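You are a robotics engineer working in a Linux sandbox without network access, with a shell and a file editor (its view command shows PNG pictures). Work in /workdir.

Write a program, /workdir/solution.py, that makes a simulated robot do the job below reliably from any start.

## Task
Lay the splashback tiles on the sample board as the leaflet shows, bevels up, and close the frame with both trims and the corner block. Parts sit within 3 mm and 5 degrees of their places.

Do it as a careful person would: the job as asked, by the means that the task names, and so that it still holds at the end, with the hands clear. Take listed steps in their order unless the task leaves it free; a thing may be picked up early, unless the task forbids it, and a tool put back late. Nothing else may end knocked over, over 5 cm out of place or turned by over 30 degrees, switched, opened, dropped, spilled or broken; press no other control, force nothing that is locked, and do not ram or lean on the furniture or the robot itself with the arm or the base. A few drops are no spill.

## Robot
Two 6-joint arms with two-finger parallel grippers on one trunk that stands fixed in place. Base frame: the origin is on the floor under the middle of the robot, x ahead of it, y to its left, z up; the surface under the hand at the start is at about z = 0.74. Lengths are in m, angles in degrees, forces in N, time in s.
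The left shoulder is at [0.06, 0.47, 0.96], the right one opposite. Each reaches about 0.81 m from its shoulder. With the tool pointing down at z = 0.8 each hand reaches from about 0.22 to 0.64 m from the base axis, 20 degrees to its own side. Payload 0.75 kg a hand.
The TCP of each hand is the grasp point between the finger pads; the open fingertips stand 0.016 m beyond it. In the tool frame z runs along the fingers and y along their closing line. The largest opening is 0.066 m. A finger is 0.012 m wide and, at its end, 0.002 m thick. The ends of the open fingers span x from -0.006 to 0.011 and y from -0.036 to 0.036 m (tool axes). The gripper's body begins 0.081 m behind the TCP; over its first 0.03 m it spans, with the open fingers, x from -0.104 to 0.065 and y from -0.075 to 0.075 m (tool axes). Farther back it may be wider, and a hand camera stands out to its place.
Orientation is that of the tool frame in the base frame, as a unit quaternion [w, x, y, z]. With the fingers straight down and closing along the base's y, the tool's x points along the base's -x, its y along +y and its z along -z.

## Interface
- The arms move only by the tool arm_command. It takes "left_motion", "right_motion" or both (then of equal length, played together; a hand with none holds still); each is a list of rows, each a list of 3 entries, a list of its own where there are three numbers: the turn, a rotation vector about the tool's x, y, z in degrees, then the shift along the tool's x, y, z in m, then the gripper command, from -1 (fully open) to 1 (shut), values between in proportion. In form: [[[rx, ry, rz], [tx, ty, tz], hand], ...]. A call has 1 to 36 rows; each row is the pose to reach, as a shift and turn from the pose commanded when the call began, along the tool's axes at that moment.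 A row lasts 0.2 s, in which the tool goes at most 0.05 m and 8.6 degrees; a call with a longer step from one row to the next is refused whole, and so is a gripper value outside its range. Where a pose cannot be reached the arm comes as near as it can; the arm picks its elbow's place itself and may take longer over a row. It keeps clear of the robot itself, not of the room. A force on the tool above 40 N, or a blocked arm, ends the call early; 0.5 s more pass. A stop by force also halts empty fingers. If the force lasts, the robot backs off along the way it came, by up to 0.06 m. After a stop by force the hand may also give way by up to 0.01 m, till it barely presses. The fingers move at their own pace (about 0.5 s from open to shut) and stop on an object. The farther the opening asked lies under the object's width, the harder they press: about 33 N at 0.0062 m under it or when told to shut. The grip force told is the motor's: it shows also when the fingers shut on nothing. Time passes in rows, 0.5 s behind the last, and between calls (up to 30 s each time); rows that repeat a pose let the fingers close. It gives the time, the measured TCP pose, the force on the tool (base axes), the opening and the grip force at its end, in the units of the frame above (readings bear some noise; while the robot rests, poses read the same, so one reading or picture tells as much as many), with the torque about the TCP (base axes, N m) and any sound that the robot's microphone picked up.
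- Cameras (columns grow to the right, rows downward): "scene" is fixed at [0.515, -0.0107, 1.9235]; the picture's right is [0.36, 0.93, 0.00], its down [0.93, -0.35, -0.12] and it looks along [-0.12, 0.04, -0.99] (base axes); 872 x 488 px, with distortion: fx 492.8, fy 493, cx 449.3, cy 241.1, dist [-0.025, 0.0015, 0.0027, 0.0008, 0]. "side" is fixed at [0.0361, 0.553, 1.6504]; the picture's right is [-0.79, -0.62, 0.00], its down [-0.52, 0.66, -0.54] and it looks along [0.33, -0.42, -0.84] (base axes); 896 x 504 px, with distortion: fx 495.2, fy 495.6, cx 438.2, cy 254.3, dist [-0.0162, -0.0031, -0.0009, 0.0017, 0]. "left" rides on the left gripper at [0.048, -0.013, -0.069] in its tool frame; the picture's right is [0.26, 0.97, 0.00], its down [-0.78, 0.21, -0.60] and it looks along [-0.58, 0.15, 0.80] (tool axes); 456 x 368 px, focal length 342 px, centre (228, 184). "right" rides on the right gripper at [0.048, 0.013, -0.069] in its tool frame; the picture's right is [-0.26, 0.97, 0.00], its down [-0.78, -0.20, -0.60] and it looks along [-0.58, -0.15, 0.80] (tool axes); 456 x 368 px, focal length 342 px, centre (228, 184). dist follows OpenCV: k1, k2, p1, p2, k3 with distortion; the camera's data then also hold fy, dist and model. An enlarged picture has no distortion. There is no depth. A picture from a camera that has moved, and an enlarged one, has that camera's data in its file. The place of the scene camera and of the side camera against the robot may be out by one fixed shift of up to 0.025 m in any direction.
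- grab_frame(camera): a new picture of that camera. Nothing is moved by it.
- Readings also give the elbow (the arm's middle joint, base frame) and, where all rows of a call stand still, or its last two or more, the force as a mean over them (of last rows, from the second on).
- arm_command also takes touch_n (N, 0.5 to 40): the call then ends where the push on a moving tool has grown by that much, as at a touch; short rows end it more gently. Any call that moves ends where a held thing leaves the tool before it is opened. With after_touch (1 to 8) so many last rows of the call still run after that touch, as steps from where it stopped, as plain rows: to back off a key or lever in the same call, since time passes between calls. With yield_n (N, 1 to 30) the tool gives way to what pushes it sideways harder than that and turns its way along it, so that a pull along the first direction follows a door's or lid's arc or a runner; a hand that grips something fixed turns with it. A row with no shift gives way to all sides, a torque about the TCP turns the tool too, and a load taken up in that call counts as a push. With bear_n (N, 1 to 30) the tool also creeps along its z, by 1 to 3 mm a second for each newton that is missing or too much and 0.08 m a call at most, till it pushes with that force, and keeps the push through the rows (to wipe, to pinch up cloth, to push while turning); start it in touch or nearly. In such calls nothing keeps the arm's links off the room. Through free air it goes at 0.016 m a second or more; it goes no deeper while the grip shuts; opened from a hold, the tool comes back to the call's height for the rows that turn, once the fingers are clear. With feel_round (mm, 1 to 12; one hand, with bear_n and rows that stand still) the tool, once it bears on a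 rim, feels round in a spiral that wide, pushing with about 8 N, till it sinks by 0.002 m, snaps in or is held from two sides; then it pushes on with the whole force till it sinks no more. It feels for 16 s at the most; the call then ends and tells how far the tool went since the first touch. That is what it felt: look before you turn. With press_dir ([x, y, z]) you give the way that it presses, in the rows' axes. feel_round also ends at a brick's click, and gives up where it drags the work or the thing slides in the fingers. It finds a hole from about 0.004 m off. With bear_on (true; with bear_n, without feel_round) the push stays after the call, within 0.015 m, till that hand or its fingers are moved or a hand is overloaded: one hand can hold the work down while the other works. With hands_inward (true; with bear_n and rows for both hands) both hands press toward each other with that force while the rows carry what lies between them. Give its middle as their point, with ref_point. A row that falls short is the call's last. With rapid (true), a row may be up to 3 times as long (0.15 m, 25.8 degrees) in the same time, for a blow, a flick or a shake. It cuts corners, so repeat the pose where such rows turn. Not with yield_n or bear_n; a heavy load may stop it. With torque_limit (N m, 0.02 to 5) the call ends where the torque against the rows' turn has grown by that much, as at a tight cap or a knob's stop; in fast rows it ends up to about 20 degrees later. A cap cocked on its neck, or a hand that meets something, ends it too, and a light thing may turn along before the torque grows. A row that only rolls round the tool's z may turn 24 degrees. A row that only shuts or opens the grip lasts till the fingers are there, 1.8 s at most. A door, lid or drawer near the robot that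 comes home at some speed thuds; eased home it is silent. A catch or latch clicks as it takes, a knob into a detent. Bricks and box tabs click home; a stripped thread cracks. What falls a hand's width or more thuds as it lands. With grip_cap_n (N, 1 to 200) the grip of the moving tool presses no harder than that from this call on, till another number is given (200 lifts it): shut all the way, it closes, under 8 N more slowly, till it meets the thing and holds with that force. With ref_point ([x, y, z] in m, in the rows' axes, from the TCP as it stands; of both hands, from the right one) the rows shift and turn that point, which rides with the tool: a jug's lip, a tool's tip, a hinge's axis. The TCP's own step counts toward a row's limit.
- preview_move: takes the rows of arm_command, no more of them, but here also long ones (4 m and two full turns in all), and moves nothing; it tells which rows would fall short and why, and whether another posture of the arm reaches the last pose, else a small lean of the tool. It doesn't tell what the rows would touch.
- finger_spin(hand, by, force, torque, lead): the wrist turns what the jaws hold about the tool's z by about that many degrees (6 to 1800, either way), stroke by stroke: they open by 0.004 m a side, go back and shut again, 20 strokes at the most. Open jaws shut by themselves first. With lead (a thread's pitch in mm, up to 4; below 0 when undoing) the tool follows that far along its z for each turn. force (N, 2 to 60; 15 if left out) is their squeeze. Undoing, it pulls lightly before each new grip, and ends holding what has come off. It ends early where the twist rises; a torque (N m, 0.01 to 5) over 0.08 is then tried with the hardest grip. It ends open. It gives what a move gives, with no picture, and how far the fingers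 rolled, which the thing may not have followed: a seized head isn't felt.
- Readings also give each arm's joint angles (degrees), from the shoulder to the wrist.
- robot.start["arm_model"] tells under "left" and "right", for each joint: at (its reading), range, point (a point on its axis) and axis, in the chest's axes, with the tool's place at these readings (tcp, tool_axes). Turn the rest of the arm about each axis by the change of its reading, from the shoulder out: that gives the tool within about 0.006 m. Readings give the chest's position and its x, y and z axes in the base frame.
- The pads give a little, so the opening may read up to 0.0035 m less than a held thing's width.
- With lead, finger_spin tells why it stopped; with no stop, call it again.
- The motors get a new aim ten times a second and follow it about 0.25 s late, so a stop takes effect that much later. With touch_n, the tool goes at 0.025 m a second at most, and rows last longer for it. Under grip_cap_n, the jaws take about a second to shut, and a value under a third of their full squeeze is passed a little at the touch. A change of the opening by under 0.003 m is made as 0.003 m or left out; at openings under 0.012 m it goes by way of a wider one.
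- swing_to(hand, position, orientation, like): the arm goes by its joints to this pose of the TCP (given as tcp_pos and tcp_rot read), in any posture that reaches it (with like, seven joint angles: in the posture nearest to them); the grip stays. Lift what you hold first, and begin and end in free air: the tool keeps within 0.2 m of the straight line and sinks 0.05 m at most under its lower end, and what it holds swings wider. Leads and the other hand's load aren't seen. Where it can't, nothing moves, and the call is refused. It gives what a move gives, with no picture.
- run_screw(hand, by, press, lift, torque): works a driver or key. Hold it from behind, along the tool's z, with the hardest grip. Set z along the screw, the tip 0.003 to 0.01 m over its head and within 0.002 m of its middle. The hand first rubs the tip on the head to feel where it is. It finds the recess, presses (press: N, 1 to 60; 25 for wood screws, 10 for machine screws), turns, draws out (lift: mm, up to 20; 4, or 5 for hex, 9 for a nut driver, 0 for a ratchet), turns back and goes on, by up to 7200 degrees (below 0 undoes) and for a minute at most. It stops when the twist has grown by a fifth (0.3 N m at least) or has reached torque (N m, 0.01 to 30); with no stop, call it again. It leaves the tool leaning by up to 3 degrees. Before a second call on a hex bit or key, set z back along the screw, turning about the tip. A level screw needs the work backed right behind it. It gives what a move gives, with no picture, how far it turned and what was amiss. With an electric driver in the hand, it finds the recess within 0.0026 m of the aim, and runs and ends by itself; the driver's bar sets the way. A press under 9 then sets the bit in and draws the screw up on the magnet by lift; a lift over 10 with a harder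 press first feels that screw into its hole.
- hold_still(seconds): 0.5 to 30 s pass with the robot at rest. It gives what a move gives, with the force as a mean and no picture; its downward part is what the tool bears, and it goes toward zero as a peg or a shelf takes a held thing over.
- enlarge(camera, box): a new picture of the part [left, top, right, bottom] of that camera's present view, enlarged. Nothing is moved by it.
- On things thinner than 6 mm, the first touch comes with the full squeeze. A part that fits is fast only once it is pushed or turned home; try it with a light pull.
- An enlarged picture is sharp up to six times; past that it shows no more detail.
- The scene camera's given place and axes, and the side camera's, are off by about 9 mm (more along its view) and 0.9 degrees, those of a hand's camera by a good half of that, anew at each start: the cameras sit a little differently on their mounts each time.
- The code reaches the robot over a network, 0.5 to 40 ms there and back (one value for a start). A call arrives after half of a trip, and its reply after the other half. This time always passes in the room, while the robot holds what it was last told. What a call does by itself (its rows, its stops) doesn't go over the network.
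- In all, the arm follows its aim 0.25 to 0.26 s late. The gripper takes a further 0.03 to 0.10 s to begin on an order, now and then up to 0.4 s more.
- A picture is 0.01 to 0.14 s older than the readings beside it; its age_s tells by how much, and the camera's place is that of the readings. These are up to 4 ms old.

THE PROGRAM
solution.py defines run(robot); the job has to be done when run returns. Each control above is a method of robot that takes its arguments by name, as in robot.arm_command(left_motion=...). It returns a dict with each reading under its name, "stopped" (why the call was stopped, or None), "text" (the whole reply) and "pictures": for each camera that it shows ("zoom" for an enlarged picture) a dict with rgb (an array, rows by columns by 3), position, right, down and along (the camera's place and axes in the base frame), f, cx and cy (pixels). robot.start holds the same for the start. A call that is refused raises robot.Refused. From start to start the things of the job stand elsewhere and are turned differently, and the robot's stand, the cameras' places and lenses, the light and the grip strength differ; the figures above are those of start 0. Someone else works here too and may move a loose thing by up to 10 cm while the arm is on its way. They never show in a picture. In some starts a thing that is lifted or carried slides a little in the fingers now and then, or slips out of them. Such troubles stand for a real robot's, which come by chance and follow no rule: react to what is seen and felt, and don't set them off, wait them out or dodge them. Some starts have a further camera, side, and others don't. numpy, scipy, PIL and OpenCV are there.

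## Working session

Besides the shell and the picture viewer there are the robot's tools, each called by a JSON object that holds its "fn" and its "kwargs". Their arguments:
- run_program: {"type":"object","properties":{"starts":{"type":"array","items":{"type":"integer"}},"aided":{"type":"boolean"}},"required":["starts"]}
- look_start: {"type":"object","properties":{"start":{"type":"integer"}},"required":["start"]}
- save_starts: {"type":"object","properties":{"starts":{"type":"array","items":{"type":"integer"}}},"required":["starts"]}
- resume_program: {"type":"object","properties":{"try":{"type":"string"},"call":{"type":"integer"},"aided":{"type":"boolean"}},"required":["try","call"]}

Start 0 reads:
clock: 0.0
left_tcp_pos: [0.3244, 0.1398, 1.046]
left_tcp_rot: [-0.004, 0.002, 1.0, 0.005]
left_contact_force: [0.6, -0.2, 1.3]
left_torque: [0.01, 0.01, -0.03]
left_gripper_width: 0.066
left_gripper_force: 0.1
left_joint angles: [51.3, 13.0, 0.0, 75.7, 0.0, 92.1, 51.1]
left_elbow: [0.1381, 0.372, 1.239]
right_tcp_pos: [0.2723, -0.0952, 1.0759]
right_tcp_rot: [-0.004, -0.002, 1.0, -0.007]
right_contact_force: [0.3, 0.4, 0.5]
right_torque: [0.01, -0.01, 0.02]
right_gripper_width: 0.066
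right_gripper_force: 0.0
right_joint angles: [60.4, 15.4, 0.0, 66.5, 0.0, 99.1, 60.2]
right_elbow: [0.128, -0.3509, 1.233]
chest position: [0.0001, 0.0001, 0.9601]
chest axes: [[1.0, 0.0, 0.0], [0.0, 1.0, 0.0], [0.0, 0.0, 1.0]]
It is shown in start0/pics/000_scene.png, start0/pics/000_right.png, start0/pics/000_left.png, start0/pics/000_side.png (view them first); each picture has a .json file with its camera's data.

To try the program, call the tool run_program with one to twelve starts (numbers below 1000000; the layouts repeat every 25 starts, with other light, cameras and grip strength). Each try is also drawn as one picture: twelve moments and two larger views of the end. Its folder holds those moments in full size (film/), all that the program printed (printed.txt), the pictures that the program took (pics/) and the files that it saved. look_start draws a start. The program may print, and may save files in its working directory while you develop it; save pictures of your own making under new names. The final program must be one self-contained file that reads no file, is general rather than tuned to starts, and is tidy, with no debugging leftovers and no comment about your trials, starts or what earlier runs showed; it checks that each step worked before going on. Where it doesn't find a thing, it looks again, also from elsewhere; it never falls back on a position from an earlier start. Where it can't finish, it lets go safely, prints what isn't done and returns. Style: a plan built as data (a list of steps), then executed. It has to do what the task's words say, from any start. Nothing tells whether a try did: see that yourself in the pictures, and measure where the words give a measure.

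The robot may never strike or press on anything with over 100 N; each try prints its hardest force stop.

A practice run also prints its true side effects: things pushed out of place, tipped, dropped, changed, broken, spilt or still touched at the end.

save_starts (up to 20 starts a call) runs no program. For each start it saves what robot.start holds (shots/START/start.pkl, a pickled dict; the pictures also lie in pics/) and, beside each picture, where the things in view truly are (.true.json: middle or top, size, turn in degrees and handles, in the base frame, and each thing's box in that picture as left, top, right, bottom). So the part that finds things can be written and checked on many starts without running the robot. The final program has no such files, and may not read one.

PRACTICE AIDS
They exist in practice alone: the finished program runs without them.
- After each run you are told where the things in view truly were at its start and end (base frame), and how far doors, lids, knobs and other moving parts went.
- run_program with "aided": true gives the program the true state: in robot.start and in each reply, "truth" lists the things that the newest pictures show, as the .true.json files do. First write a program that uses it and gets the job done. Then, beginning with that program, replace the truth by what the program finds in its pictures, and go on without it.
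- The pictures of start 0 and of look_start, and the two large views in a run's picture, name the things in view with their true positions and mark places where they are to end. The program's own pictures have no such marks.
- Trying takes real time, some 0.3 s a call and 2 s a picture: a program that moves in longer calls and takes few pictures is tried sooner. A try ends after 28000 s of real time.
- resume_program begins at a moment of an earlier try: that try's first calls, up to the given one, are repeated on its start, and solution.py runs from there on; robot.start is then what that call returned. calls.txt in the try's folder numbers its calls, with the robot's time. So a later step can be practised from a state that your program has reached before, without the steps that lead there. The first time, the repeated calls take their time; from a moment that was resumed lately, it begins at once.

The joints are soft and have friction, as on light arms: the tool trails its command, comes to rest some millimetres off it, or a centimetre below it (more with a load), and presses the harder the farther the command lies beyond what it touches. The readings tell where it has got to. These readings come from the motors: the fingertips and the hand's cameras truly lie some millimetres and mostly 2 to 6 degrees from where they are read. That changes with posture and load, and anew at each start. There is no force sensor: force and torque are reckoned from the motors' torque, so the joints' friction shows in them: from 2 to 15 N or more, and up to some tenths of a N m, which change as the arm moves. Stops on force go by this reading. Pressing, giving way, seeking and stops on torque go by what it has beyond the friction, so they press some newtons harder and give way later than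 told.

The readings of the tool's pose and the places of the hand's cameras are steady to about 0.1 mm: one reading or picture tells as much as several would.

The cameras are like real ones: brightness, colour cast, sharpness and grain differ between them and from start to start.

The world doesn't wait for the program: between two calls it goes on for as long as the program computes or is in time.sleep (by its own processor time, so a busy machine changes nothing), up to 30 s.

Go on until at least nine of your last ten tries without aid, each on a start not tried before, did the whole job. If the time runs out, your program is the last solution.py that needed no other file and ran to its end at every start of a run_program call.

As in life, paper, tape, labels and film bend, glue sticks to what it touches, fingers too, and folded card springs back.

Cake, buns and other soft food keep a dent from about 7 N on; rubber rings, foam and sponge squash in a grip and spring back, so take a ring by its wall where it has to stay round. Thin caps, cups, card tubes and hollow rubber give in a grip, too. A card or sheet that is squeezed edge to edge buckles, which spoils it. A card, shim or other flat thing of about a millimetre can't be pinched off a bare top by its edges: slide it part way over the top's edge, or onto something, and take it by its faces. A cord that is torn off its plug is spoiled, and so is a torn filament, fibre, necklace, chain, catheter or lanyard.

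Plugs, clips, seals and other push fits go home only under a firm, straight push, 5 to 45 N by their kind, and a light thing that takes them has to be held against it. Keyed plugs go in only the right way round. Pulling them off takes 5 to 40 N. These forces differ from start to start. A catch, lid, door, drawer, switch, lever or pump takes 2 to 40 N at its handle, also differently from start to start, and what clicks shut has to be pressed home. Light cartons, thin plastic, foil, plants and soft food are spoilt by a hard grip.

```bash
cd /workdir && ls -laR . | head -60 && nproc && free -g && python3 -c "import cv2, numpy, scipy; print(cv2.__version__, numpy.__version__, scipy.__version__)"
```

```text
.:
total 16
drwxr-xr-x  4 agent agent 4096 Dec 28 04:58 .
drwxr-xr-x 22 root  root  4096 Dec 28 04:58 ..
drwxr-xr-x  2 agent agent 4096 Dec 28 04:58 pics
drwxr-xr-x  3 agent agent 4096 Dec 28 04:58 start0

./pics:
total 8
drwxr-xr-x 2 agent agent 4096 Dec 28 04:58 .
drwxr-xr-x 4 agent agent 4096 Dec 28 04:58 ..

./start0:
total 12
drwxr-xr-x 3 agent agent 4096 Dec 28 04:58 .
drwxr-xr-x 4 agent agent 4096 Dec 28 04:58 ..
drwxr-xr-x 2 agent agent 4096 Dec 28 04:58 pics

./start0/pics:
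total 1832
drwxr-xr-x 2 agent agent   4096 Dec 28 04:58 .
drwxr-xr-x 3 agent agent   4096 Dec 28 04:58 ..
-rw-r--r-- 1 agent agent    195 Jan  1  1970 000_left.json
-rw-r--r-- 1 agent agent 258269 Jan  1  1970 000_left.png
-rw-r--r-- 1 agent agent    201 Jan  1  1970 000_right.json
-rw-r--r-- 1 agent agent 223728 Jan  1  1970 000_right.png
-rw-r--r-- 1 agent agent    273 Jan  1  1970 000_scene.json
-rw-r--r-- 1 agent agent 661615 Jan  1  1970 000_scene.png
-rw-r--r-- 1 agent agent    276 Jan  1  1970 000_side.json
-rw-r--r-- 1 agent agent 698972 Jan  1  1970 000_side.png
2
               total        used        free      shared  buff/cache   available
Mem:               3           0           3           0           0           3
Swap:              0           0           0
4.12.0 2.3.5 1.16.1
```

View /workdir/start0/pics/000_scene.png

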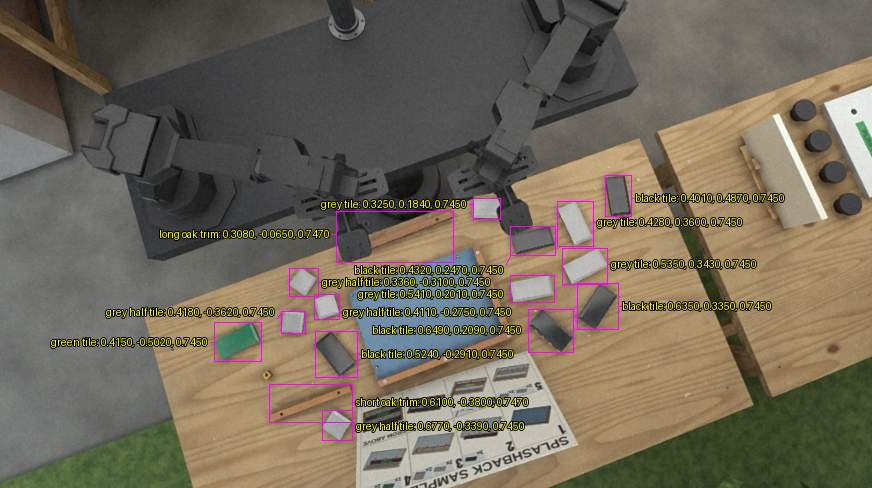

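View /workdir/start0/pics/000_side.png

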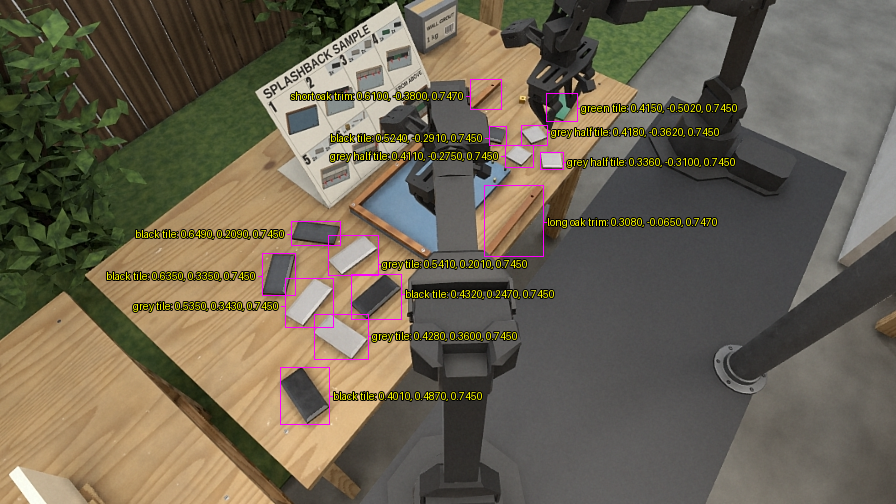

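View /workdir/start0/pics/000_left.png

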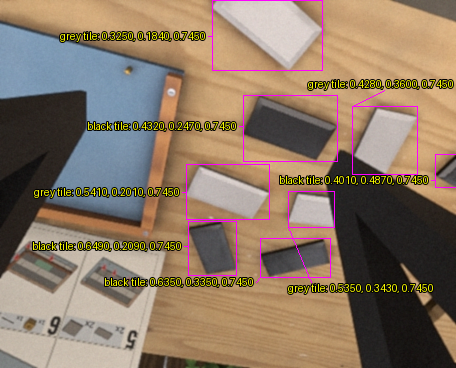

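View /workdir/start0/pics/000_right.png

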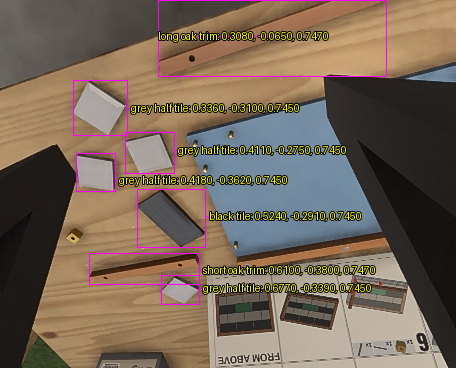

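{"fn": "save_starts", "kwargs": {"starts": [0,1,2,3,4,5,6,7,8,9,10,11,12,13,14,15,16,17,18,19]}}

```text
shots/0: start.pkl, pics/000_scene.true.json, pics/000_right.true.json, pics/000_left.true.json, pics/000_side.true.json
shots/1: start.pkl, pics/000_scene.true.json, pics/000_right.true.json, pics/000_left.true.json, pics/000_side.true.json
shots/2: start.pkl, pics/000_scene.true.json, pics/000_right.true.json, pics/000_left.true.json, pics/000_side.true.json
shots/3: start.pkl, pics/000_scene.true.json, pics/000_right.true.json, pics/000_left.true.json, pics/000_side.true.json
shots/4: start.pkl, pics/000_scene.true.json, pics/000_right.true.json, pics/000_left.true.json, pics/000_side.true.json
shots/5: start.pkl, pics/000_scene.true.json, pics/000_right.true.json, pics/000_left.true.json, pics/000_side.true.json
shots/6: start.pkl, pics/000_scene.true.json, pics/000_right.true.json, pics/000_left.true.json, pics/000_side.true.json
shots/7: start.pkl, pics/000_scene.true.json, pics/000_right.true.json, pics/000_left.true.json, pics/000_side.true.json
shots/8: start.pkl, pics/000_scene.true.json, pics/000_right.true.json, pics/000_left.true.json, pics/000_side.true.json
shots/9: start.pkl, pics/000_scene.true.json, pics/000_right.true.json, pics/000_left.true.json, pics/000_side.true.json
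shots/10: start.pkl, pics/000_scene.true.json, pics/000_right.true.json, pics/000_left.true.json, pics/000_side.true.json
shots/11: start.pkl, pics/000_scene.true.json, pics/000_right.true.json, pics/000_left.true.json, pics/000_side.true.json
shots/12: start.pkl, pics/000_scene.true.json, pics/000_right.true.json, pics/000_left.true.json, pics/000_side.true.json
shots/13: start.pkl, pics/000_scene.true.json, pics/000_right.true.json, pics/000_left.true.json, pics/000_side.true.json
shots/14: start.pkl, pics/000_scene.true.json, pics/000_right.true.json, pics/000_left.true.json, pics/000_side.true.json
shots/15: start.pkl, pics/000_scene.true.json, pics/000_right.true.json, pics/000_left.true.json, pics/000_side.true.json
shots/16: start.pkl, pics/000_scene.true.json, pics/000_right.true.json, pics/000_left.true.json, pics/000_side.true.json
shots/17: start.pkl, pics/000_scene.true.json, pics/000_right.true.json, pics/000_left.true.json, pics/000_side.true.json
shots/18: start.pkl, pics/000_scene.true.json, pics/000_right.true.json, pics/000_left.true.json, pics/000_side.true.json
shots/19: start.pkl, pics/000_scene.true.json, pics/000_right.true.json, pics/000_left.true.json, pics/000_side.true.json
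```

```bash
cd /workdir && cat start0/pics/*.json; ls -R shots | head -40
```

```text
{"position": [0.277, 0.1271, 1.1163], "right": [-0.2536, 0.9672, 0.0102], "down": [0.78, 0.1982, 0.5937], "along": [0.5722, 0.1585, -0.8047], "f": 341.5, "cx": 228.0, "cy": 184.0, "age_s": 0.073}{"position": [0.2251, -0.0821, 1.1464], "right": [0.2517, 0.9677, -0.0168], "down": [0.7805, -0.1927, 0.5947], "along": [0.5722, -0.1629, -0.8037], "f": 341.5, "cx": 228.0, "cy": 184.0, "age_s": 0.072}{"position": [0.515, -0.0107, 1.9235], "right": [0.3572, 0.934, 0.0], "down": [0.9268, -0.3544, -0.1246], "along": [-0.1164, 0.0445, -0.9922], "f": 492.8, "cx": 449.3, "cy": 241.1, "fy": 493.0, "dist": [-0.025, 0.0015, 0.0027, 0.0008, 0], "model": "radial", "age_s": 0.088}{"position": [0.0361, 0.553, 1.6504], "right": [-0.7867, -0.6173, 0.0], "down": [-0.5198, 0.6624, -0.5395], "along": [0.333, -0.4244, -0.842], "f": 495.2, "cx": 438.2, "cy": 254.3, "fy": 495.6, "dist": [-0.0162, -0.0031, -0.0009, 0.0017, 0], "model": "radial", "age_s": 0.074}shots:
0
1
10
11
12
13
14
15
16
17
18
19
2
3
4
5
6
7
8
9

shots/0:
pics
start.pkl

shots/0/pics:
000_left.json
000_left.png
000_left.true.json
000_right.json
000_right.png
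000_right.true.json
000_scene.json
000_scene.png
000_scene.true.json
000_side.json
000_side.png
000_side.true.json
```

```bash
cd /workdir && python3 -c "
import pickle, json
d=pickle.load(open('shots/0/start.pkl','rb'))
for k,v in d.items():
    if k=='pictures':
        for kk,vv in v.items(): print(kk,{a:(b if a!='rgb' else b.shape) for a,b in vv.items()})
    else: print(k,':',v)
print(json.dumps(json.load(open('shots/0/pics/000_scene.true.json'))))
"
```

```text
stopped : None
text : clock: 0.0
left_tcp_pos: [0.3244, 0.1398, 1.046]
left_tcp_rot: [-0.004, 0.002, 1.0, 0.005]
left_contact_force: [0.6, -0.2, 1.3]
left_torque: [0.01, 0.01, -0.03]
left_gripper_width: 0.066
left_gripper_force: 0.1
left_joint angles: [51.3, 13.0, 0.0, 75.7, 0.0, 92.1, 51.1]
left_elbow: [0.1381, 0.372, 1.239]
right_tcp_pos: [0.2723, -0.0952, 1.0759]
right_tcp_rot: [-0.004, -0.002, 1.0, -0.007]
right_contact_force: [0.3, 0.4, 0.5]
right_torque: [0.01, -0.01, 0.02]
right_gripper_width: 0.066
right_gripper_force: 0.0
right_joint angles: [60.4, 15.4, 0.0, 66.5, 0.0, 99.1, 60.2]
right_elbow: [0.128, -0.3509, 1.233]
chest position: [0.0001, 0.0001, 0.9601]
chest axes: [[1.0, 0.0, 0.0], [0.0, 1.0, 0.0], [0.0, 0.0, 1.0]]
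clock : 0.0
left_tcp_pos : [0.3244, 0.1398, 1.046]
left_tcp_rot : [-0.004, 0.002, 1.0, 0.005]
left_contact_force : [0.6, -0.2, 1.3]
left_torque : [0.01, 0.01, -0.03]
left_gripper_width : 0.066
left_gripper_force : 0.1
left_joint angles : [51.3, 13.0, 0.0, 75.7, 0.0, 92.1, 51.1]
left_elbow : [0.1381, 0.372, 1.239]
right_tcp_pos : [0.2723, -0.0952, 1.0759]
right_tcp_rot : [-0.004, -0.002, 1.0, -0.007]
right_contact_force : [0.3, 0.4, 0.5]
right_torque : [0.01, -0.01, 0.02]
right_gripper_width : 0.066
right_gripper_force : 0.0
right_joint angles : [60.4, 15.4, 0.0, 66.5, 0.0, 99.1, 60.2]
right_elbow : [0.128, -0.3509, 1.233]
chest position : [0.0001, 0.0001, 0.9601]
chest axes : [[1.0, 0.0, 0.0], [0.0, 1.0, 0.0], [0.0, 0.0, 1.0]]
scene {'position': array([ 0.515 , -0.0107,  1.9235]), 'right': array([0.3572, 0.934 , 0.    ]), 'down': array([ 0.9268, -0.3544, -0.1246]), 'along': array([-0.1164,  0.0445, -0.9922]), 'f': 492.8, 'cx': 449.3, 'cy': 241.1, 'fy': 493.0, 'dist': array([-0.025 ,  0.0015,  0.0027,  0.0008,  0.    ]), 'model': 'radial', 'age_s': 0.088, 'rgb': (488, 872, 3)}
right {'position': array([ 0.2251, -0.0821,  1.1464]), 'right': array([ 0.2517,  0.9677, -0.0168]), 'down': array([ 0.7805, -0.1927,  0.5947]), 'along': array([ 0.5722, -0.1629, -0.8037]), 'f': 341.5, 'cx': 228.0, 'cy': 184.0, 'age_s': 0.072, 'rgb': (368, 456, 3)}
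left {'position': array([0.277 , 0.1271, 1.1163]), 'right': array([-0.2536,  0.9672,  0.0102]), 'down': array([0.78  , 0.1982, 0.5937]), 'along': array([ 0.5722,  0.1585, -0.8047]), 'f': 341.5, 'cx': 228.0, 'cy': 184.0, 'age_s': 0.073, 'rgb': (368, 456, 3)}
side {'position': array([0.0361, 0.553 , 1.6504]), 'right': array([-0.7867, -0.6173,  0.    ]), 'down': array([-0.5198,  0.6624, -0.5395]), 'along': array([ 0.333 , -0.4244, -0.842 ]), 'f': 495.2, 'cx': 438.2, 'cy': 254.3, 'fy': 495.6, 'dist': array([-0.0162, -0.0031, -0.0009,  0.0017,  0.    ]), 'model': 'radial', 'age_s': 0.074, 'rgb': (504, 896, 3)}
arm_model : {'left': {'at': [51.34, 13.0, 0.0, 75.67, -0.01, 92.1, 51.13], 'range': [[-175.0, 175.0], [-104.0, 70.0], [0.0, 0.0], [2.0, 178.0], [-175.0, 175.0], [-105.0, 126.0], [-175.0, 175.0]], 'point': [[0.06, 0.47, -0.0481], [0.06, 0.47, 0.0], [0.06, 0.47, 0.0], [0.1384, 0.372, 0.2789], [0.2633, 0.2159, 0.2836], [0.3258, 0.1378, 0.2859], [0.3249, 0.1389, 0.1812]], 'axis': [[0.0, 0.0, -1.0], [0.7808, 0.6247, 0.0], [0.0, 0.0, 0.0], [0.7808, 0.6247, 0.0], [-0.6246, 0.7806, -0.0233], [0.7808, 0.6247, 0.0002], [0.0082, -0.0105, 0.9999]], 'slides': [False, False, False, False, False, False, False], 'tcp': [0.3242, 0.1399, 0.0862], 'tool_axes': [[-1.0, 0.0028, 0.0074], [0.0029, 0.9999, 0.0105], [-0.0074, 0.0105, -0.9999]]}, 'right': {'at': [60.45, 15.4, 0.0, 66.47, 0.03, 99.08, 60.18], 'range': [[-175.0, 175.0], [-104.0, 70.0], [0.0, 0.0], [2.0, 178.0], [-175.0, 175.0], [-105.0, 126.0], [-175.0, 175.0]], 'point': [[0.06, -0.47, -0.048], [0.06, -0.47, 0.0], [0.06, -0.47, 0.0], [0.1276, -0.3508, 0.2734], [0.2252, -0.1785, 0.3017], [0.2741, -0.0924, 0.3158], [0.2732, -0.0939, 0.2111]], 'axis': [[0.0, 0.0, 1.0], [-0.8699, 0.4932, 0.0], [0.0, 0.0, 0.0], [-0.8699, 0.4932, 0.0],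 [0.4882, 0.8612, 0.1414], [-0.87, 0.4931, 0.0005], [-0.0086, -0.0142, -0.9999]], 'slides': [False, False, False, False, False, False, False], 'tcp': [0.2724, -0.0952, 0.1161], 'tool_axes': [[-1.0, -0.0039, 0.0079], [-0.004, 0.9999, -0.0141], [-0.0078, -0.0142, -0.9999]]}}
{"time_s": 0.0, "things": [{"name": "black tile", "centre": [0.401, 0.487, 0.745], "size": [0.098, 0.049, 0.01], "yaw": 167.0, "tilt": 0, "foot_top_z": [0.74, 0.75], "box": [605, 175, 631, 216]}, {"name": "black tile", "centre": [0.432, 0.247, 0.745], "size": [0.098, 0.049, 0.01], "yaw": 84.0, "tilt": 0, "foot_top_z": [0.74, 0.75], "box": [510, 226, 555, 255]}, {"name": "black tile", "centre": [0.524, -0.291, 0.745], "size": [0.098, 0.049, 0.01], "yaw": -160.0, "tilt": 0, "foot_top_z": [0.74, 0.75], "box": [315, 331, 357, 377]}, {"name": "grey half tile", "centre": [0.411, -0.275, 0.745], "size": [0.049, 0.049, 0.01], "yaw": -2.0, "tilt": 0, "foot_top_z": [0.74, 0.75], "box": [314, 294, 339, 319]}, {"name": "grey tile", "centre": [0.325, 0.184, 0.745], "size": [0.098, 0.049, 0.01], "yaw": -112.0, "tilt": 0, "foot_top_z": [0.74, 0.75], "box": [473, 198, 500, 219]}, {"name": "grey tile", "centre": [0.535, 0.343, 0.745], "size": [0.098, 0.049, 0.01], "yaw": -84.0, "tilt": 0, "foot_top_z": [0.74, 0.75], "box": [562, 248, 607, 284]}, {"name": "grey half tile", "centre": [0.418, -0.362, 0.745], "size": [0.049, 0.049, 0.01], "yaw": -116.0, "tilt": 0, "foot_top_z": [0.74, 0.75], "box": [281, 311, 305, 333]}, {"name": "black tile", "centre": [0.649, 0.209, 0.745], "size": [0.098, 0.049, 0.01], "yaw": 28.0, "tilt": 0, "foot_top_z": [0.74, 0.75], "box": [528, 309, 573, 352]}, {"name": "green tile", "centre": [0.415, -0.502, 0.745], "size": [0.098, 0.049, 0.01], "yaw": -83.0, "tilt": 0, "foot_top_z": [0.74, 0.75],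 "box": [214, 322, 261, 361]}, {"name": "black tile", "centre": [0.635, 0.335, 0.745], "size": [0.098, 0.049, 0.01], "yaw": 125.0, "tilt": 0, "foot_top_z": [0.74, 0.75], "box": [577, 283, 618, 329]}, {"name": "grey half tile", "centre": [0.336, -0.31, 0.745], "size": [0.049, 0.049, 0.01], "yaw": -144.0, "tilt": 0, "foot_top_z": [0.74, 0.75], "box": [289, 268, 318, 296]}, {"name": "grey tile", "centre": [0.428, 0.36, 0.745], "size": [0.098, 0.049, 0.01], "yaw": 3.0, "tilt": 0, "foot_top_z": [0.74, 0.75], "box": [557, 201, 593, 246]}, {"name": "grey tile", "centre": [0.541, 0.201, 0.745], "size": [0.098, 0.049, 0.01], "yaw": -99.0, "tilt": 0, "foot_top_z": [0.74, 0.75], "box": [510, 275, 554, 302]}, {"name": "grey half tile", "centre": [0.677, -0.339, 0.745], "size": [0.049, 0.049, 0.01], "yaw": -143.0, "tilt": 0, "foot_top_z": [0.74, 0.75], "box": [322, 410, 352, 440]}, {"name": "short oak trim", "centre": [0.61, -0.38, 0.747], "size": [0.198, 0.016, 0.014], "yaw": -90.0, "tilt": 0, "foot_top_z": [0.74, 0.754], "box": [269, 384, 352, 422]}, {"name": "long oak trim", "centre": [0.308, -0.065, 0.747], "size": [0.297, 0.016, 0.014], "yaw": -89.0, "tilt": 0, "foot_top_z": [0.74, 0.754], "box": [336, 211, 453, 262]}]}
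```

View /workdir/shots/0/pics/000_scene.png

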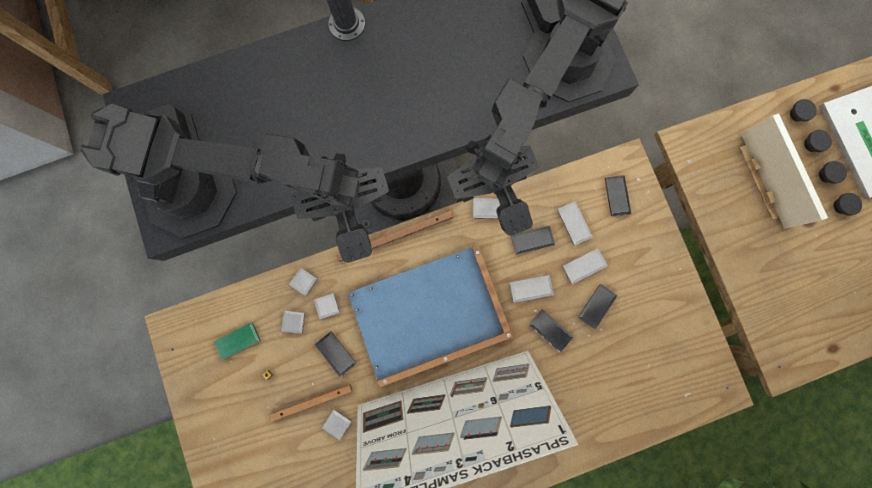

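{"fn": "save_starts", "kwargs": {"starts": [20,21,22,23,24]}}

```text
shots/20: start.pkl, pics/000_scene.true.json, pics/000_right.true.json, pics/000_left.true.json, pics/000_side.true.json
shots/21: start.pkl, pics/000_scene.true.json, pics/000_right.true.json, pics/000_left.true.json, pics/000_side.true.json
shots/22: start.pkl, pics/000_scene.true.json, pics/000_right.true.json, pics/000_left.true.json, pics/000_side.true.json
shots/23: start.pkl, pics/000_scene.true.json, pics/000_right.true.json, pics/000_left.true.json, pics/000_side.true.json
shots/24: start.pkl, pics/000_scene.true.json, pics/000_right.true.json, pics/000_left.true.json, pics/000_side.true.json
```

```bash
cd /workdir && mkdir -p v && python3 -c "
import cv2, numpy as np
for part in range(3):
    ims=[]
    for s in range(part*9,min(25,part*9+9)):
        im=cv2.imread(f'shots/{s}/pics/000_scene.png')
        im=cv2.resize(im,(660,370),interpolation=cv2.INTER_AREA)
        cv2.putText(im,str(s),(5,25),0,0.9,(0,0,255),2)
        ims.append(im)
    while len(ims)<9: ims.append(np.zeros_like(ims[0]))
    cv2.imwrite(f'v/scenes{part}.jpg',np.vstack([np.hstack(ims[i:i+3]) for i in (0,3,6)]))
"
python3 -c "
import json,pickle,collections
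for s in range(25):
    d=pickle.load(open(f'/workdir/shots/{s}/start.pkl','rb'))
    th={}
    import glob
    for f in glob.glob(f'/workdir/shots/{s}/pics/*.true.json'):
        for t in json.load(open(f))['things']:
            th[(t['name'],tuple(t['centre']))]=t
    c=collections.Counter((k[0],tuple(t['size']),t['tilt']) for k,t in th.items())
    p=d['pictures']['scene']
    print(s,list(d['pictures']),p['position'],p['rgb'].shape,p['f'],d['chest position'])
    print('   ',sorted((k[0],k[1][0],k[1][1],k[2],v) for k,v in c.items()))
"
```

```text
0 ['scene', 'right', 'left', 'side'] [ 0.515  -0.0107  1.9235] (488, 872, 3) 492.8 [0.0001, 0.0001, 0.9601]
    [('black tile', 0.098, 0.049, 0, 5), ('green tile', 0.098, 0.049, 0, 1), ('grey half tile', 0.049, 0.049, 0, 4), ('grey tile', 0.098, 0.049, 0, 4), ('long oak trim', 0.297, 0.016, 0, 1), ('short oak trim', 0.198, 0.016, 0, 1)]
1 ['scene', 'right', 'left', 'side'] [ 0.1814 -0.0723  1.8649] (488, 872, 3) 651.0 [-0.0001, -0.0, 0.9599]
    [('black tile', 0.098, 0.049, 0, 5), ('green tile', 0.098, 0.049, 0, 1), ('grey half tile', 0.049, 0.049, 0, 4), ('grey tile', 0.098, 0.049, 0, 4), ('long oak trim', 0.297, 0.016, 0, 1), ('short oak trim', 0.198, 0.016, 0, 1)]
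2 ['scene', 'right', 'left', 'side'] [ 0.081  -0.265   1.8528] (488, 872, 3) 447.4 [0.0, 0.0001, 0.9601]
    [('black tile', 0.098, 0.049, 0, 5), ('green tile', 0.098, 0.049, 0, 1), ('grey half tile', 0.049, 0.049, 0, 4), ('grey tile', 0.098, 0.049, 0, 4), ('long oak trim', 0.297, 0.016, 0, 1), ('short oak trim', 0.198, 0.016, 0, 1)]
3 ['scene', 'right', 'left', 'side'] [ 0.2076 -0.2826  1.8681] (488, 872, 3) 374.5 [0.0001, 0.0002, 0.9599]
    [('black tile', 0.098, 0.049, 0, 5), ('green tile', 0.098, 0.049, 0, 1), ('grey half tile', 0.049, 0.049, 0, 4), ('grey tile', 0.098, 0.049, 0, 4), ('long oak trim', 0.297, 0.016, 0, 1), ('short oak trim', 0.198, 0.016, 0, 1)]
4 ['scene', 'right', 'left', 'side'] [0.8042 0.1142 1.8483] (488, 872, 3) 490.5 [0.0002, 0.0001, 0.9601]
    [('black tile', 0.098, 0.049, 0, 5), ('green tile', 0.098, 0.049, 0, 1), ('grey half tile', 0.049, 0.049, 0, 4), ('grey tile', 0.098, 0.049, 0, 4), ('long oak trim', 0.297, 0.016, 0, 1), ('short oak trim', 0.198, 0.016, 0, 1)]
5 ['scene', 'right', 'left', 'side'] [ 0.142  -0.3705  1.8617] (488, 872, 3) 389.5 [-0.0, -0.0001, 0.96]
    [('black tile', 0.098, 0.049, 0, 5), ('green tile', 0.098, 0.049, 0, 1), ('grey half tile', 0.049, 0.049, 0, 4), ('grey tile', 0.098, 0.049, 0, 4), ('long oak trim', 0.297, 0.016, 0, 1), ('short oak trim', 0.198, 0.016, 0, 1)]
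6 ['scene', 'right', 'left', 'side'] [ 0.2338 -0.1113  1.9041] (488, 872, 3) 515.1 [0.0, 0.0001, 0.96]
    [('black tile', 0.098, 0.049, 0, 5), ('green tile', 0.098, 0.049, 0, 1), ('grey half tile', 0.049, 0.049, 0, 4), ('grey tile', 0.098, 0.049, 0, 4), ('long oak trim', 0.297, 0.016, 0, 1), ('short oak trim', 0.198, 0.016, 0, 1)]
7 ['scene', 'right', 'left', 'side'] [0.2854 0.145  1.8487] (488, 872, 3) 652.5 [0.0, 0.0001, 0.9599]
    [('black tile', 0.098, 0.049, 0, 5), ('green tile', 0.098, 0.049, 0, 1), ('grey half tile', 0.049, 0.049, 0, 4), ('grey tile', 0.098, 0.049, 0, 4), ('long oak trim', 0.297, 0.016, 0, 1), ('short oak trim', 0.198, 0.016, 0, 1)]
8 ['scene', 'right', 'left', 'side'] [0.2133 0.0379 1.9317] (488, 872, 3) 652.5 [0.0, 0.0001, 0.96]
    [('black tile', 0.098, 0.049, 0, 5), ('green tile', 0.098, 0.049, 0, 1), ('grey half tile', 0.049, 0.049, 0, 4), ('grey tile', 0.098, 0.049, 0, 4), ('long oak trim', 0.297, 0.016, 0, 1), ('short oak trim', 0.198, 0.016, 0, 1)]
9 ['scene', 'right', 'left', 'side'] [0.279  0.0727 1.8752] (488, 872, 3) 416.0 [-0.0, -0.0, 0.9598]
    [('black tile', 0.098, 0.049, 0, 5), ('green tile', 0.098, 0.049, 0, 1), ('grey half tile', 0.049, 0.049, 0, 4), ('grey tile', 0.098, 0.049, 0, 4), ('long oak trim', 0.297, 0.016, 0, 1), ('short oak trim', 0.198, 0.016, 0, 1)]
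10 ['scene', 'right', 'left', 'side'] [0.2696 0.1003 1.9027] (488, 872, 3) 652.5 [0.0001, 0.0001, 0.96]
    [('black tile', 0.098, 0.049, 0, 5), ('green tile', 0.098, 0.049, 0, 1), ('grey half tile', 0.049, 0.049, 0, 4), ('grey tile', 0.098, 0.049, 0, 4), ('long oak trim', 0.297, 0.016, 0, 1), ('short oak trim', 0.198, 0.016, 0, 1)]
11 ['scene', 'right', 'left', 'side'] [ 0.1959 -0.0278  1.9309] (488, 872, 3) 612.4 [0.0002, 0.0001, 0.96]
    [('black tile', 0.098, 0.049, 0, 5), ('green tile', 0.098, 0.049, 0, 1), ('grey half tile', 0.049, 0.049, 0, 4), ('grey tile', 0.098, 0.049, 0, 4), ('long oak trim', 0.297, 0.016, 0, 1), ('short oak trim', 0.198, 0.016, 0, 1)]
12 ['scene', 'right', 'left', 'side'] [ 0.7329 -0.062   1.862 ] (488, 872, 3) 509.5 [-0.0001, 0.0, 0.9601]
    [('black tile', 0.098, 0.049, 0, 5), ('green tile', 0.098, 0.049, 0, 1), ('grey half tile', 0.049, 0.049, 0, 4), ('grey tile', 0.098, 0.049, 0, 4), ('long oak trim', 0.297, 0.016, 0, 1), ('short oak trim', 0.198, 0.016, 0, 1)]
13 ['scene', 'right', 'left', 'side'] [ 0.5072 -0.0318  1.937 ] (488, 872, 3) 383.3 [-0.0, -0.0002, 0.96]
    [('black tile', 0.098, 0.049, 0, 5), ('green tile', 0.098, 0.049, 0, 1), ('grey half tile', 0.049, 0.049, 0, 4), ('grey tile', 0.098, 0.049, 0, 4), ('long oak trim', 0.297, 0.016, 0, 1), ('short oak trim', 0.198, 0.016, 0, 1)]
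14 ['scene', 'right', 'left', 'side'] [ 0.1725 -0.2245  1.8987] (488, 872, 3) 479.0 [0.0, 0.0, 0.9599]
    [('black tile', 0.098, 0.049, 0, 5), ('green tile', 0.098, 0.049, 0, 1), ('grey half tile', 0.049, 0.049, 0, 4), ('grey tile', 0.098, 0.049, 0, 4), ('long oak trim', 0.297, 0.016, 0, 1), ('short oak trim', 0.198, 0.016, 0, 1)]
15 ['scene', 'right', 'left', 'side'] [ 0.2221 -0.1444  1.8864] (488, 872, 3) 520.0 [-0.0001, -0.0001, 0.9599]
    [('black tile', 0.098, 0.049, 0, 5), ('green tile', 0.098, 0.049, 0, 1), ('grey half tile', 0.049, 0.049, 0, 4), ('grey tile', 0.098, 0.049, 0, 4), ('long oak trim', 0.297, 0.016, 0, 1), ('short oak trim', 0.198, 0.016, 0, 1)]
16 ['scene', 'right', 'left', 'side'] [ 0.1888 -0.2525  1.8801] (488, 872, 3) 505.9 [-0.0, 0.0001, 0.9601]
    [('black tile', 0.098, 0.049, 0, 5), ('green tile', 0.098, 0.049, 0, 1), ('grey half tile', 0.049, 0.049, 0, 4), ('grey tile', 0.098, 0.049, 0, 4), ('long oak trim', 0.297, 0.016, 0, 1), ('short oak trim', 0.198, 0.016, 0, 1)]
17 ['scene', 'right', 'left', 'side'] [ 0.1379 -0.2954  1.8939] (488, 872, 3) 480.6 [0.0001, -0.0, 0.9602]
    [('black tile', 0.098, 0.049, 0, 5), ('green tile', 0.098, 0.049, 0, 1), ('grey half tile', 0.049, 0.049, 0, 4), ('grey tile', 0.098, 0.049, 0, 4), ('long oak trim', 0.297, 0.016, 0, 1), ('short oak trim', 0.198, 0.016, 0, 1)]
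18 ['scene', 'right', 'left', 'side'] [ 0.4822 -0.16    1.8945] (488, 872, 3) 412.9 [-0.0002, 0.0002, 0.9601]
    [('black tile', 0.098, 0.049, 0, 5), ('green tile', 0.098, 0.049, 0, 1), ('grey half tile', 0.049, 0.049, 0, 4), ('grey tile', 0.098, 0.049, 0, 4), ('long oak trim', 0.297, 0.016, 0, 1), ('short oak trim', 0.198, 0.016, 0, 1)]
19 ['scene', 'right', 'left', 'side'] [ 0.6279 -0.1335  1.9344] (488, 872, 3) 434.1 [0.0001, -0.0, 0.9601]
    [('black tile', 0.098, 0.049, 0, 5), ('green tile', 0.098, 0.049, 0, 1), ('grey half tile', 0.049, 0.049, 0, 4), ('grey tile', 0.098, 0.049, 0, 4), ('long oak trim', 0.297, 0.016, 0, 1), ('short oak trim', 0.198, 0.016, 0, 1)]
20 ['scene', 'right', 'left', 'side'] [ 0.1078 -0.111   1.8793] (488, 872, 3) 460.1 [-0.0, 0.0001, 0.9601]
    [('black tile', 0.098, 0.049, 0, 5), ('green tile', 0.098, 0.049, 0, 1), ('grey half tile', 0.049, 0.049, 0, 4), ('grey tile', 0.098, 0.049, 0, 4), ('long oak trim', 0.297, 0.016, 0, 1), ('short oak trim', 0.198, 0.016, 0, 1)]
21 ['scene', 'right', 'left', 'side'] [ 0.21   -0.1269  1.8657] (488, 872, 3) 487.5 [0.0001, -0.0001, 0.96]
    [('black tile', 0.098, 0.049, 0, 5), ('green tile', 0.098, 0.049, 0, 1), ('grey half tile', 0.049, 0.049, 0, 4), ('grey tile', 0.098, 0.049, 0, 4), ('long oak trim', 0.297, 0.016, 0, 1), ('short oak trim', 0.198, 0.016, 0, 1)]
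22 ['scene', 'right', 'left', 'side'] [0.7521 0.04   1.8845] (488, 872, 3) 652.4 [-0.0, 0.0, 0.9601]
    [('black tile', 0.098, 0.049, 0, 5), ('green tile', 0.098, 0.049, 0, 1), ('grey half tile', 0.049, 0.049, 0, 4), ('grey tile', 0.098, 0.049, 0, 4), ('long oak trim', 0.297, 0.016, 0, 1), ('short oak trim', 0.198, 0.016, 0, 1)]
23 ['scene', 'right', 'left', 'side'] [0.5272 0.0456 1.9143] (488, 872, 3) 609.0 [-0.0, 0.0001, 0.96]
    [('black tile', 0.098, 0.049, 0, 5), ('green tile', 0.098, 0.049, 0, 1), ('grey half tile', 0.049, 0.049, 0, 4), ('grey tile', 0.098, 0.049, 0, 4), ('long oak trim', 0.297, 0.016, 0, 1), ('short oak trim', 0.198, 0.016, 0, 1)]
24 ['scene', 'right', 'left', 'side'] [0.4801 0.0517 1.9417] (488, 872, 3) 533.7 [-0.0, -0.0, 0.9599]
    [('black tile', 0.098, 0.049, 0, 5), ('green tile', 0.098, 0.049, 0, 1), ('grey half tile', 0.049, 0.049, 0, 4), ('grey tile', 0.098, 0.049, 0, 4), ('long oak trim', 0.297, 0.016, 0, 1), ('short oak trim', 0.198, 0.016, 0, 1)]
```

View /workdir/v/scenes0.jpg

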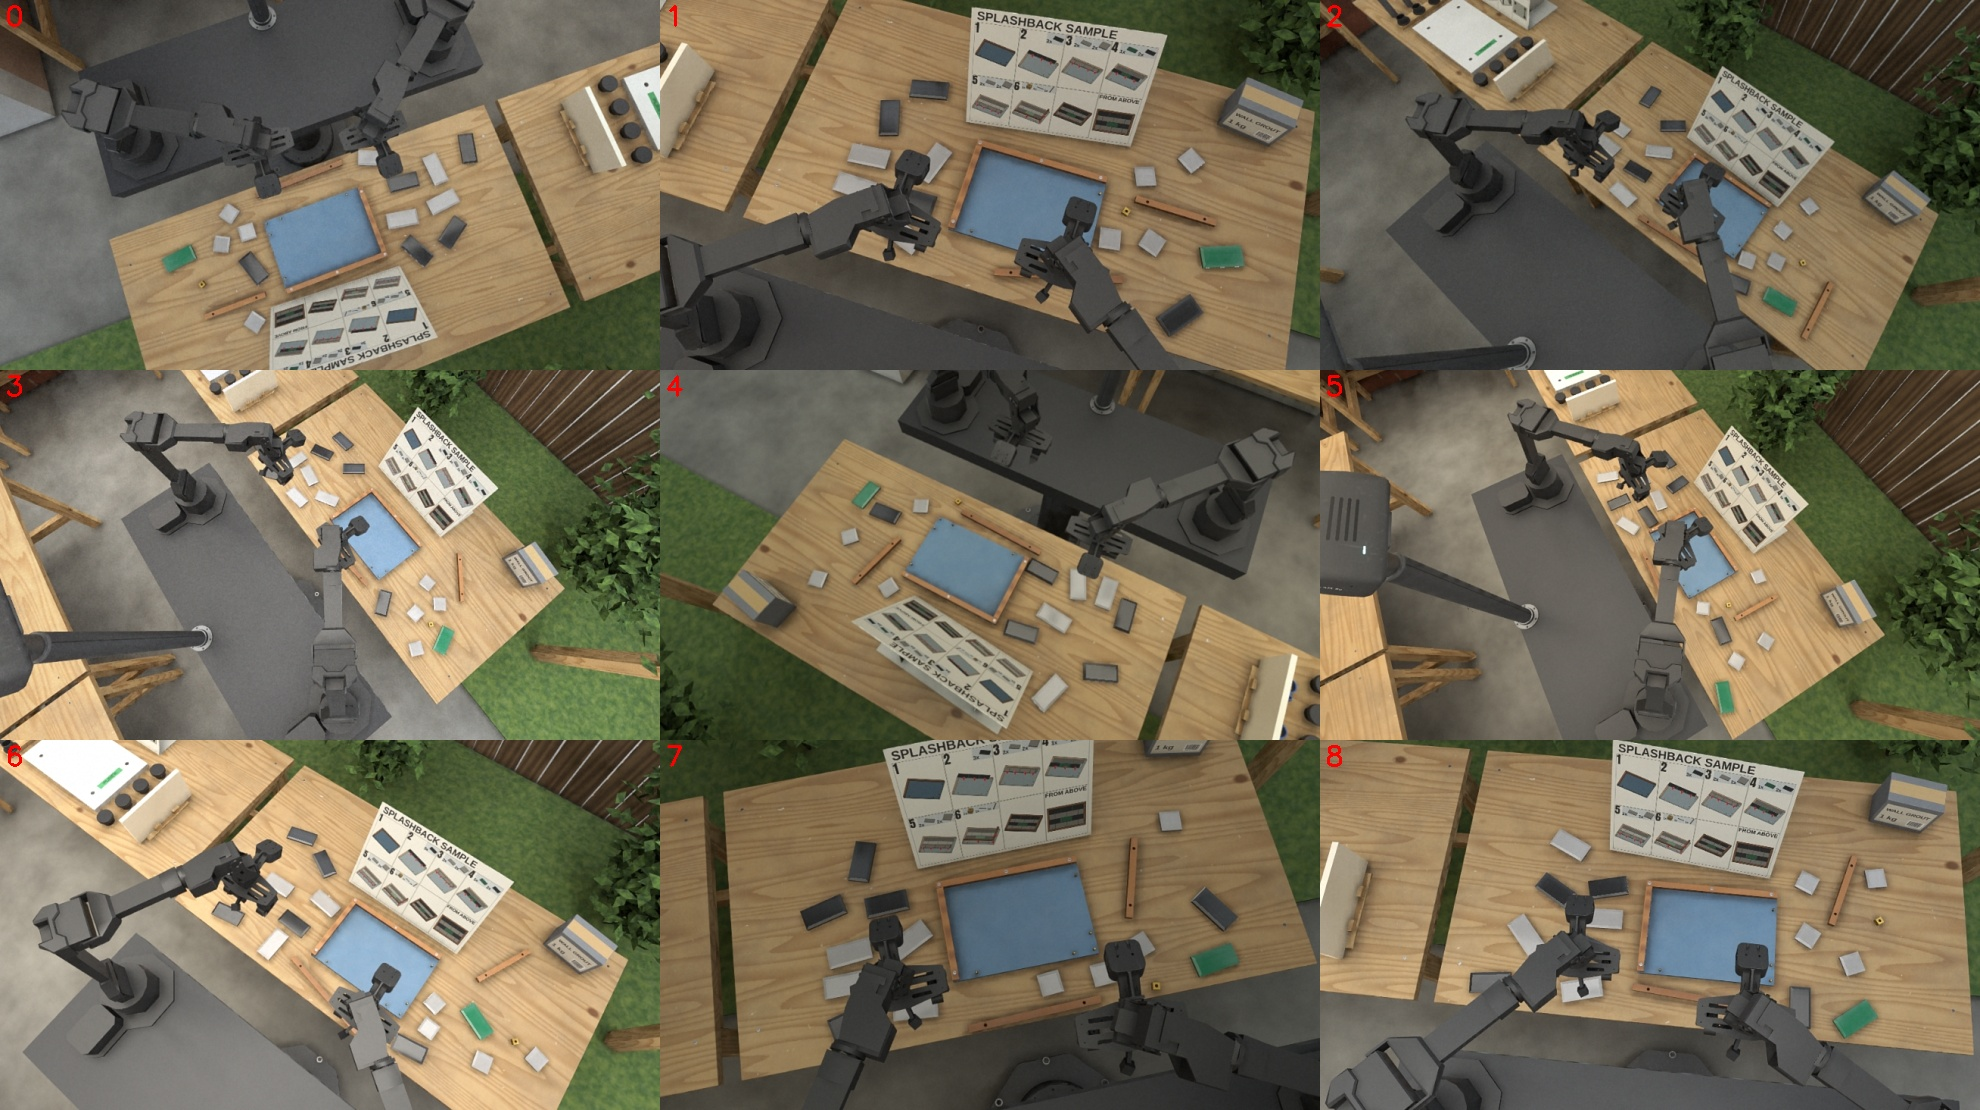

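```bash
cd /workdir && cat > solution.py <<'EOF'
import numpy as np, cv2, pickle
def proj(c,p):
    d=np.array(p)-c['position']; z=d@c['along']
    return c['cx']+c['f']*(d@c['right'])/z, c['cy']+c['f']*(d@c['down'])/z
def run(robot):
    print(robot.start.keys())
    print(robot.start.get('truth'))
    out={}
    for name,box in dict(l1=[400,5,545,100],l2=[530,20,680,125],l3=[400,85,545,185],l4=[510,100,660,200],b=[375,180,600,345],t=[600,240,750,320]).items():
        r=robot.enlarge(camera='scene',box=box)
        z=r['pictures']['zoom']
        print(name,{k:(v if k!='rgb' else v.shape) for k,v in z.items()}, r.keys(), r['text'])
        cv2.imwrite(f'z_{name}.png',z['rgb'][...,::-1])
    r=robot.grab_frame(camera='left'); print(r.keys(), r['text'])
    r=robot.enlarge(camera='left',box=[0,0,456,368]); z=r['pictures']['zoom'];print({k:(v if k!='rgb' else v.shape) for k,v in z.items()})
    r=robot.arm_command(left_motion=[[[0,0,0],[0,0,0],-1]]); print(r.keys(), r['text'], r['pictures'].keys())
    print([a for a in dir(robot) if not a.startswith('_')])
EOF
```

```text
(no output)
```

{"fn": "run_program", "kwargs": {"starts": [1], "aided": true}}

```text
start 1: the program ran to its end; ended at 1 s after 9 calls; force stops 0; side effects: none; picture: runs/003_start1/film.png
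truly, at the start (base frame, m): black tile middle [0.339, 0.401, 0.745], turned -48.0 degrees; black tile middle [0.44, 0.215, 0.745], turned -89.0 degrees; black tile middle [0.364, -0.449, 0.745], turned 139.0 degrees; grey half tile middle [0.666, -0.305, 0.745], turned -71.0 degrees; grey tile middle [0.353, 0.216, 0.745], turned -108.0 degrees; grey tile middle [0.514, 0.363, 0.745], turned -85.0 degrees; grey half tile middle [0.509, -0.355, 0.745], turned -20.0 degrees; black tile middle [0.733, 0.282, 0.745], turned -78.0 degrees; green tile middle [0.525, -0.52, 0.745], turned 110.0 degrees; black tile middle [0.628, 0.353, 0.745], turned 18.0 degrees; grey half tile middle [0.488, -0.257, 0.745], turned -82.0 degrees; grey tile middle [0.431, 0.367, 0.745], turned -91.0 degrees; grey tile middle [0.544, 0.206, 0.745], turned -17.0 degrees; grey half tile middle [0.741, -0.407, 0.745], turned 144.0 degrees; short oak trim middle [0.6, -0.393, 0.747], turned -91.0 degrees; long oak trim middle [0.368, -0.163, 0.747], turned -76.0 degrees
truly, at the end (base frame, m): black tile middle [0.339, 0.401, 0.745], turned -48.0 degrees; black tile middle [0.44, 0.215, 0.745], turned -89.0 degrees; black tile middle [0.364, -0.449, 0.745], turned 139.0 degrees; grey half tile middle [0.666, -0.305, 0.745], turned -71.0 degrees; grey tile middle [0.353, 0.216, 0.745], turned -108.0 degrees; grey tile middle [0.514, 0.363, 0.745], turned -85.0 degrees; grey half tile middle [0.509, -0.355, 0.745], turned -20.0 degrees; black tile middle [0.733, 0.282, 0.745], turned -78.0 degrees; green tile middle [0.525, -0.52, 0.745], turned 110.0 degrees; black tile middle [0.628, 0.353, 0.745], turned 18.0 degrees; grey half tile middle [0.488, -0.257, 0.745], turned -82.0 degrees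; grey tile middle [0.431, 0.367, 0.745], turned -91.0 degrees; grey tile middle [0.544, 0.206, 0.745], turned -17.0 degrees; grey half tile middle [0.741, -0.407, 0.745], turned 144.0 degrees; short oak trim middle [0.6, -0.393, 0.747], turned -91.0 degrees; long oak trim middle [0.368, -0.163, 0.747], turned -76.0 degrees
0.1814, -0.0723,  1.8649]), 'right': array([ 0.2859, -0.9583,  0.    ]), 'down': array([-0.9164, -0.2734, -0.2922]), 'along': array([ 0.2801,  0.0835, -0.9563]), 'f': 1922.4, 'cx': 322.9, 'cy': 180.8, 'age_s': 0.048, 'rgb': (487, 872, 3)} dict_keys(['stopped', 'text', '2.95 times; it has an f, cx and cy of its own', 'truth', 'pictures']) 2.95 times; it has an f, cx and cy of its own
t {'position': array([ 0.1814, -0.0723,  1.8649]), 'right': array([ 0.2859, -0.9583,  0.    ]), 'down': array([-0.9164, -0.2734, -0.2922]), 'along': array([ 0.2801,  0.0835, -0.9563]), 'f': 3752.9, 'cx': -869.2, 'cy': 20.8, 'age_s': 0.031, 'rgb': (487, 872, 3)} dict_keys(['stopped', 'text', '5.76 times; it has an f, cx and cy of its own', 'truth', 'pictures']) 5.76 times; it has an f, cx and cy of its own
dict_keys(['stopped', 'text', 'taken', 'truth', 'pictures']) taken
{'position': array([0.2727, 0.1365, 1.0936]), 'right': array([-0.2522,  0.9675,  0.0159]), 'down': array([0.7819, 0.194 , 0.5925]), 'along': array([ 0.5701,  0.1618, -0.8054]), 'f': 341.5, 'cx': 228.0, 'cy': 184.0, 'age_s': 0.052, 'rgb': (368, 456, 3)}
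dict_keys(['stopped', 'text', 'clock', 'left_tcp_pos', 'left_tcp_rot', 'left_contact_force', 'left_mean force', 'left_torque', 'left_gripper_width', 'left_gripper_force', 'left_joint angles', 'left_elbow', 'right_tcp_pos', 'right_tcp_rot', 'right_contact_force', 'right_mean force', 'right_torque', 'right_gripper_width', 'right_gripper_force', 'right_joint angles', 'right_elbow', "left joints allow a turn about the tool's z of", 'chest position', 'chest axes', 'truth', 'pictures']) clock: 1.1
left_tcp_pos: [0.3199, 0.1505, 1.0237]
left_tcp_rot: [-0.004, 0.002, 1.0, 0.007]
left_contact_force: [0.8, -0.8, -0.5]
left_mean force: [0.54, -0.23, 0.33]
left_torque: [-0.04, 0.03, 0.0]
left_gripper_width: 0.0659
left_gripper_force: 0.2
left_joint angles: [50.9, 11.0, 0.0, 82.8, -0.1, 87.2, 50.7]
left_elbow: [0.133, 0.3799, 1.2429]
right_tcp_pos: [0.3263, -0.1337, 1.0018]
right_tcp_rot: [-0.004, -0.002, 1.0, -0.006]
right_contact_force: [-0.2, -0.6, -0.6]
right_mean force: [-0.89, -0.94, -0.87]
right_torque: [0.07, -0.01, 0.0]
right_gripper_width: 0.0659
right_gripper_force: 0.0
right_joint angles: [51.6, 14.7, 0.0, 81.7, 0.0, 84.5, 51.4]
right_elbow: [0.143, -0.365, 1.235]
left joints allow a turn about the tool's z of: [220.0, -120.0]
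chest position: [-0.0001, -0.0, 0.9599]
chest axes: [[1.0, 0.0, 0.0], [0.0, 1.0, 0.0], [0.0, 0.0, 1.0]] dict_keys([])
['Refused', 'start']
```

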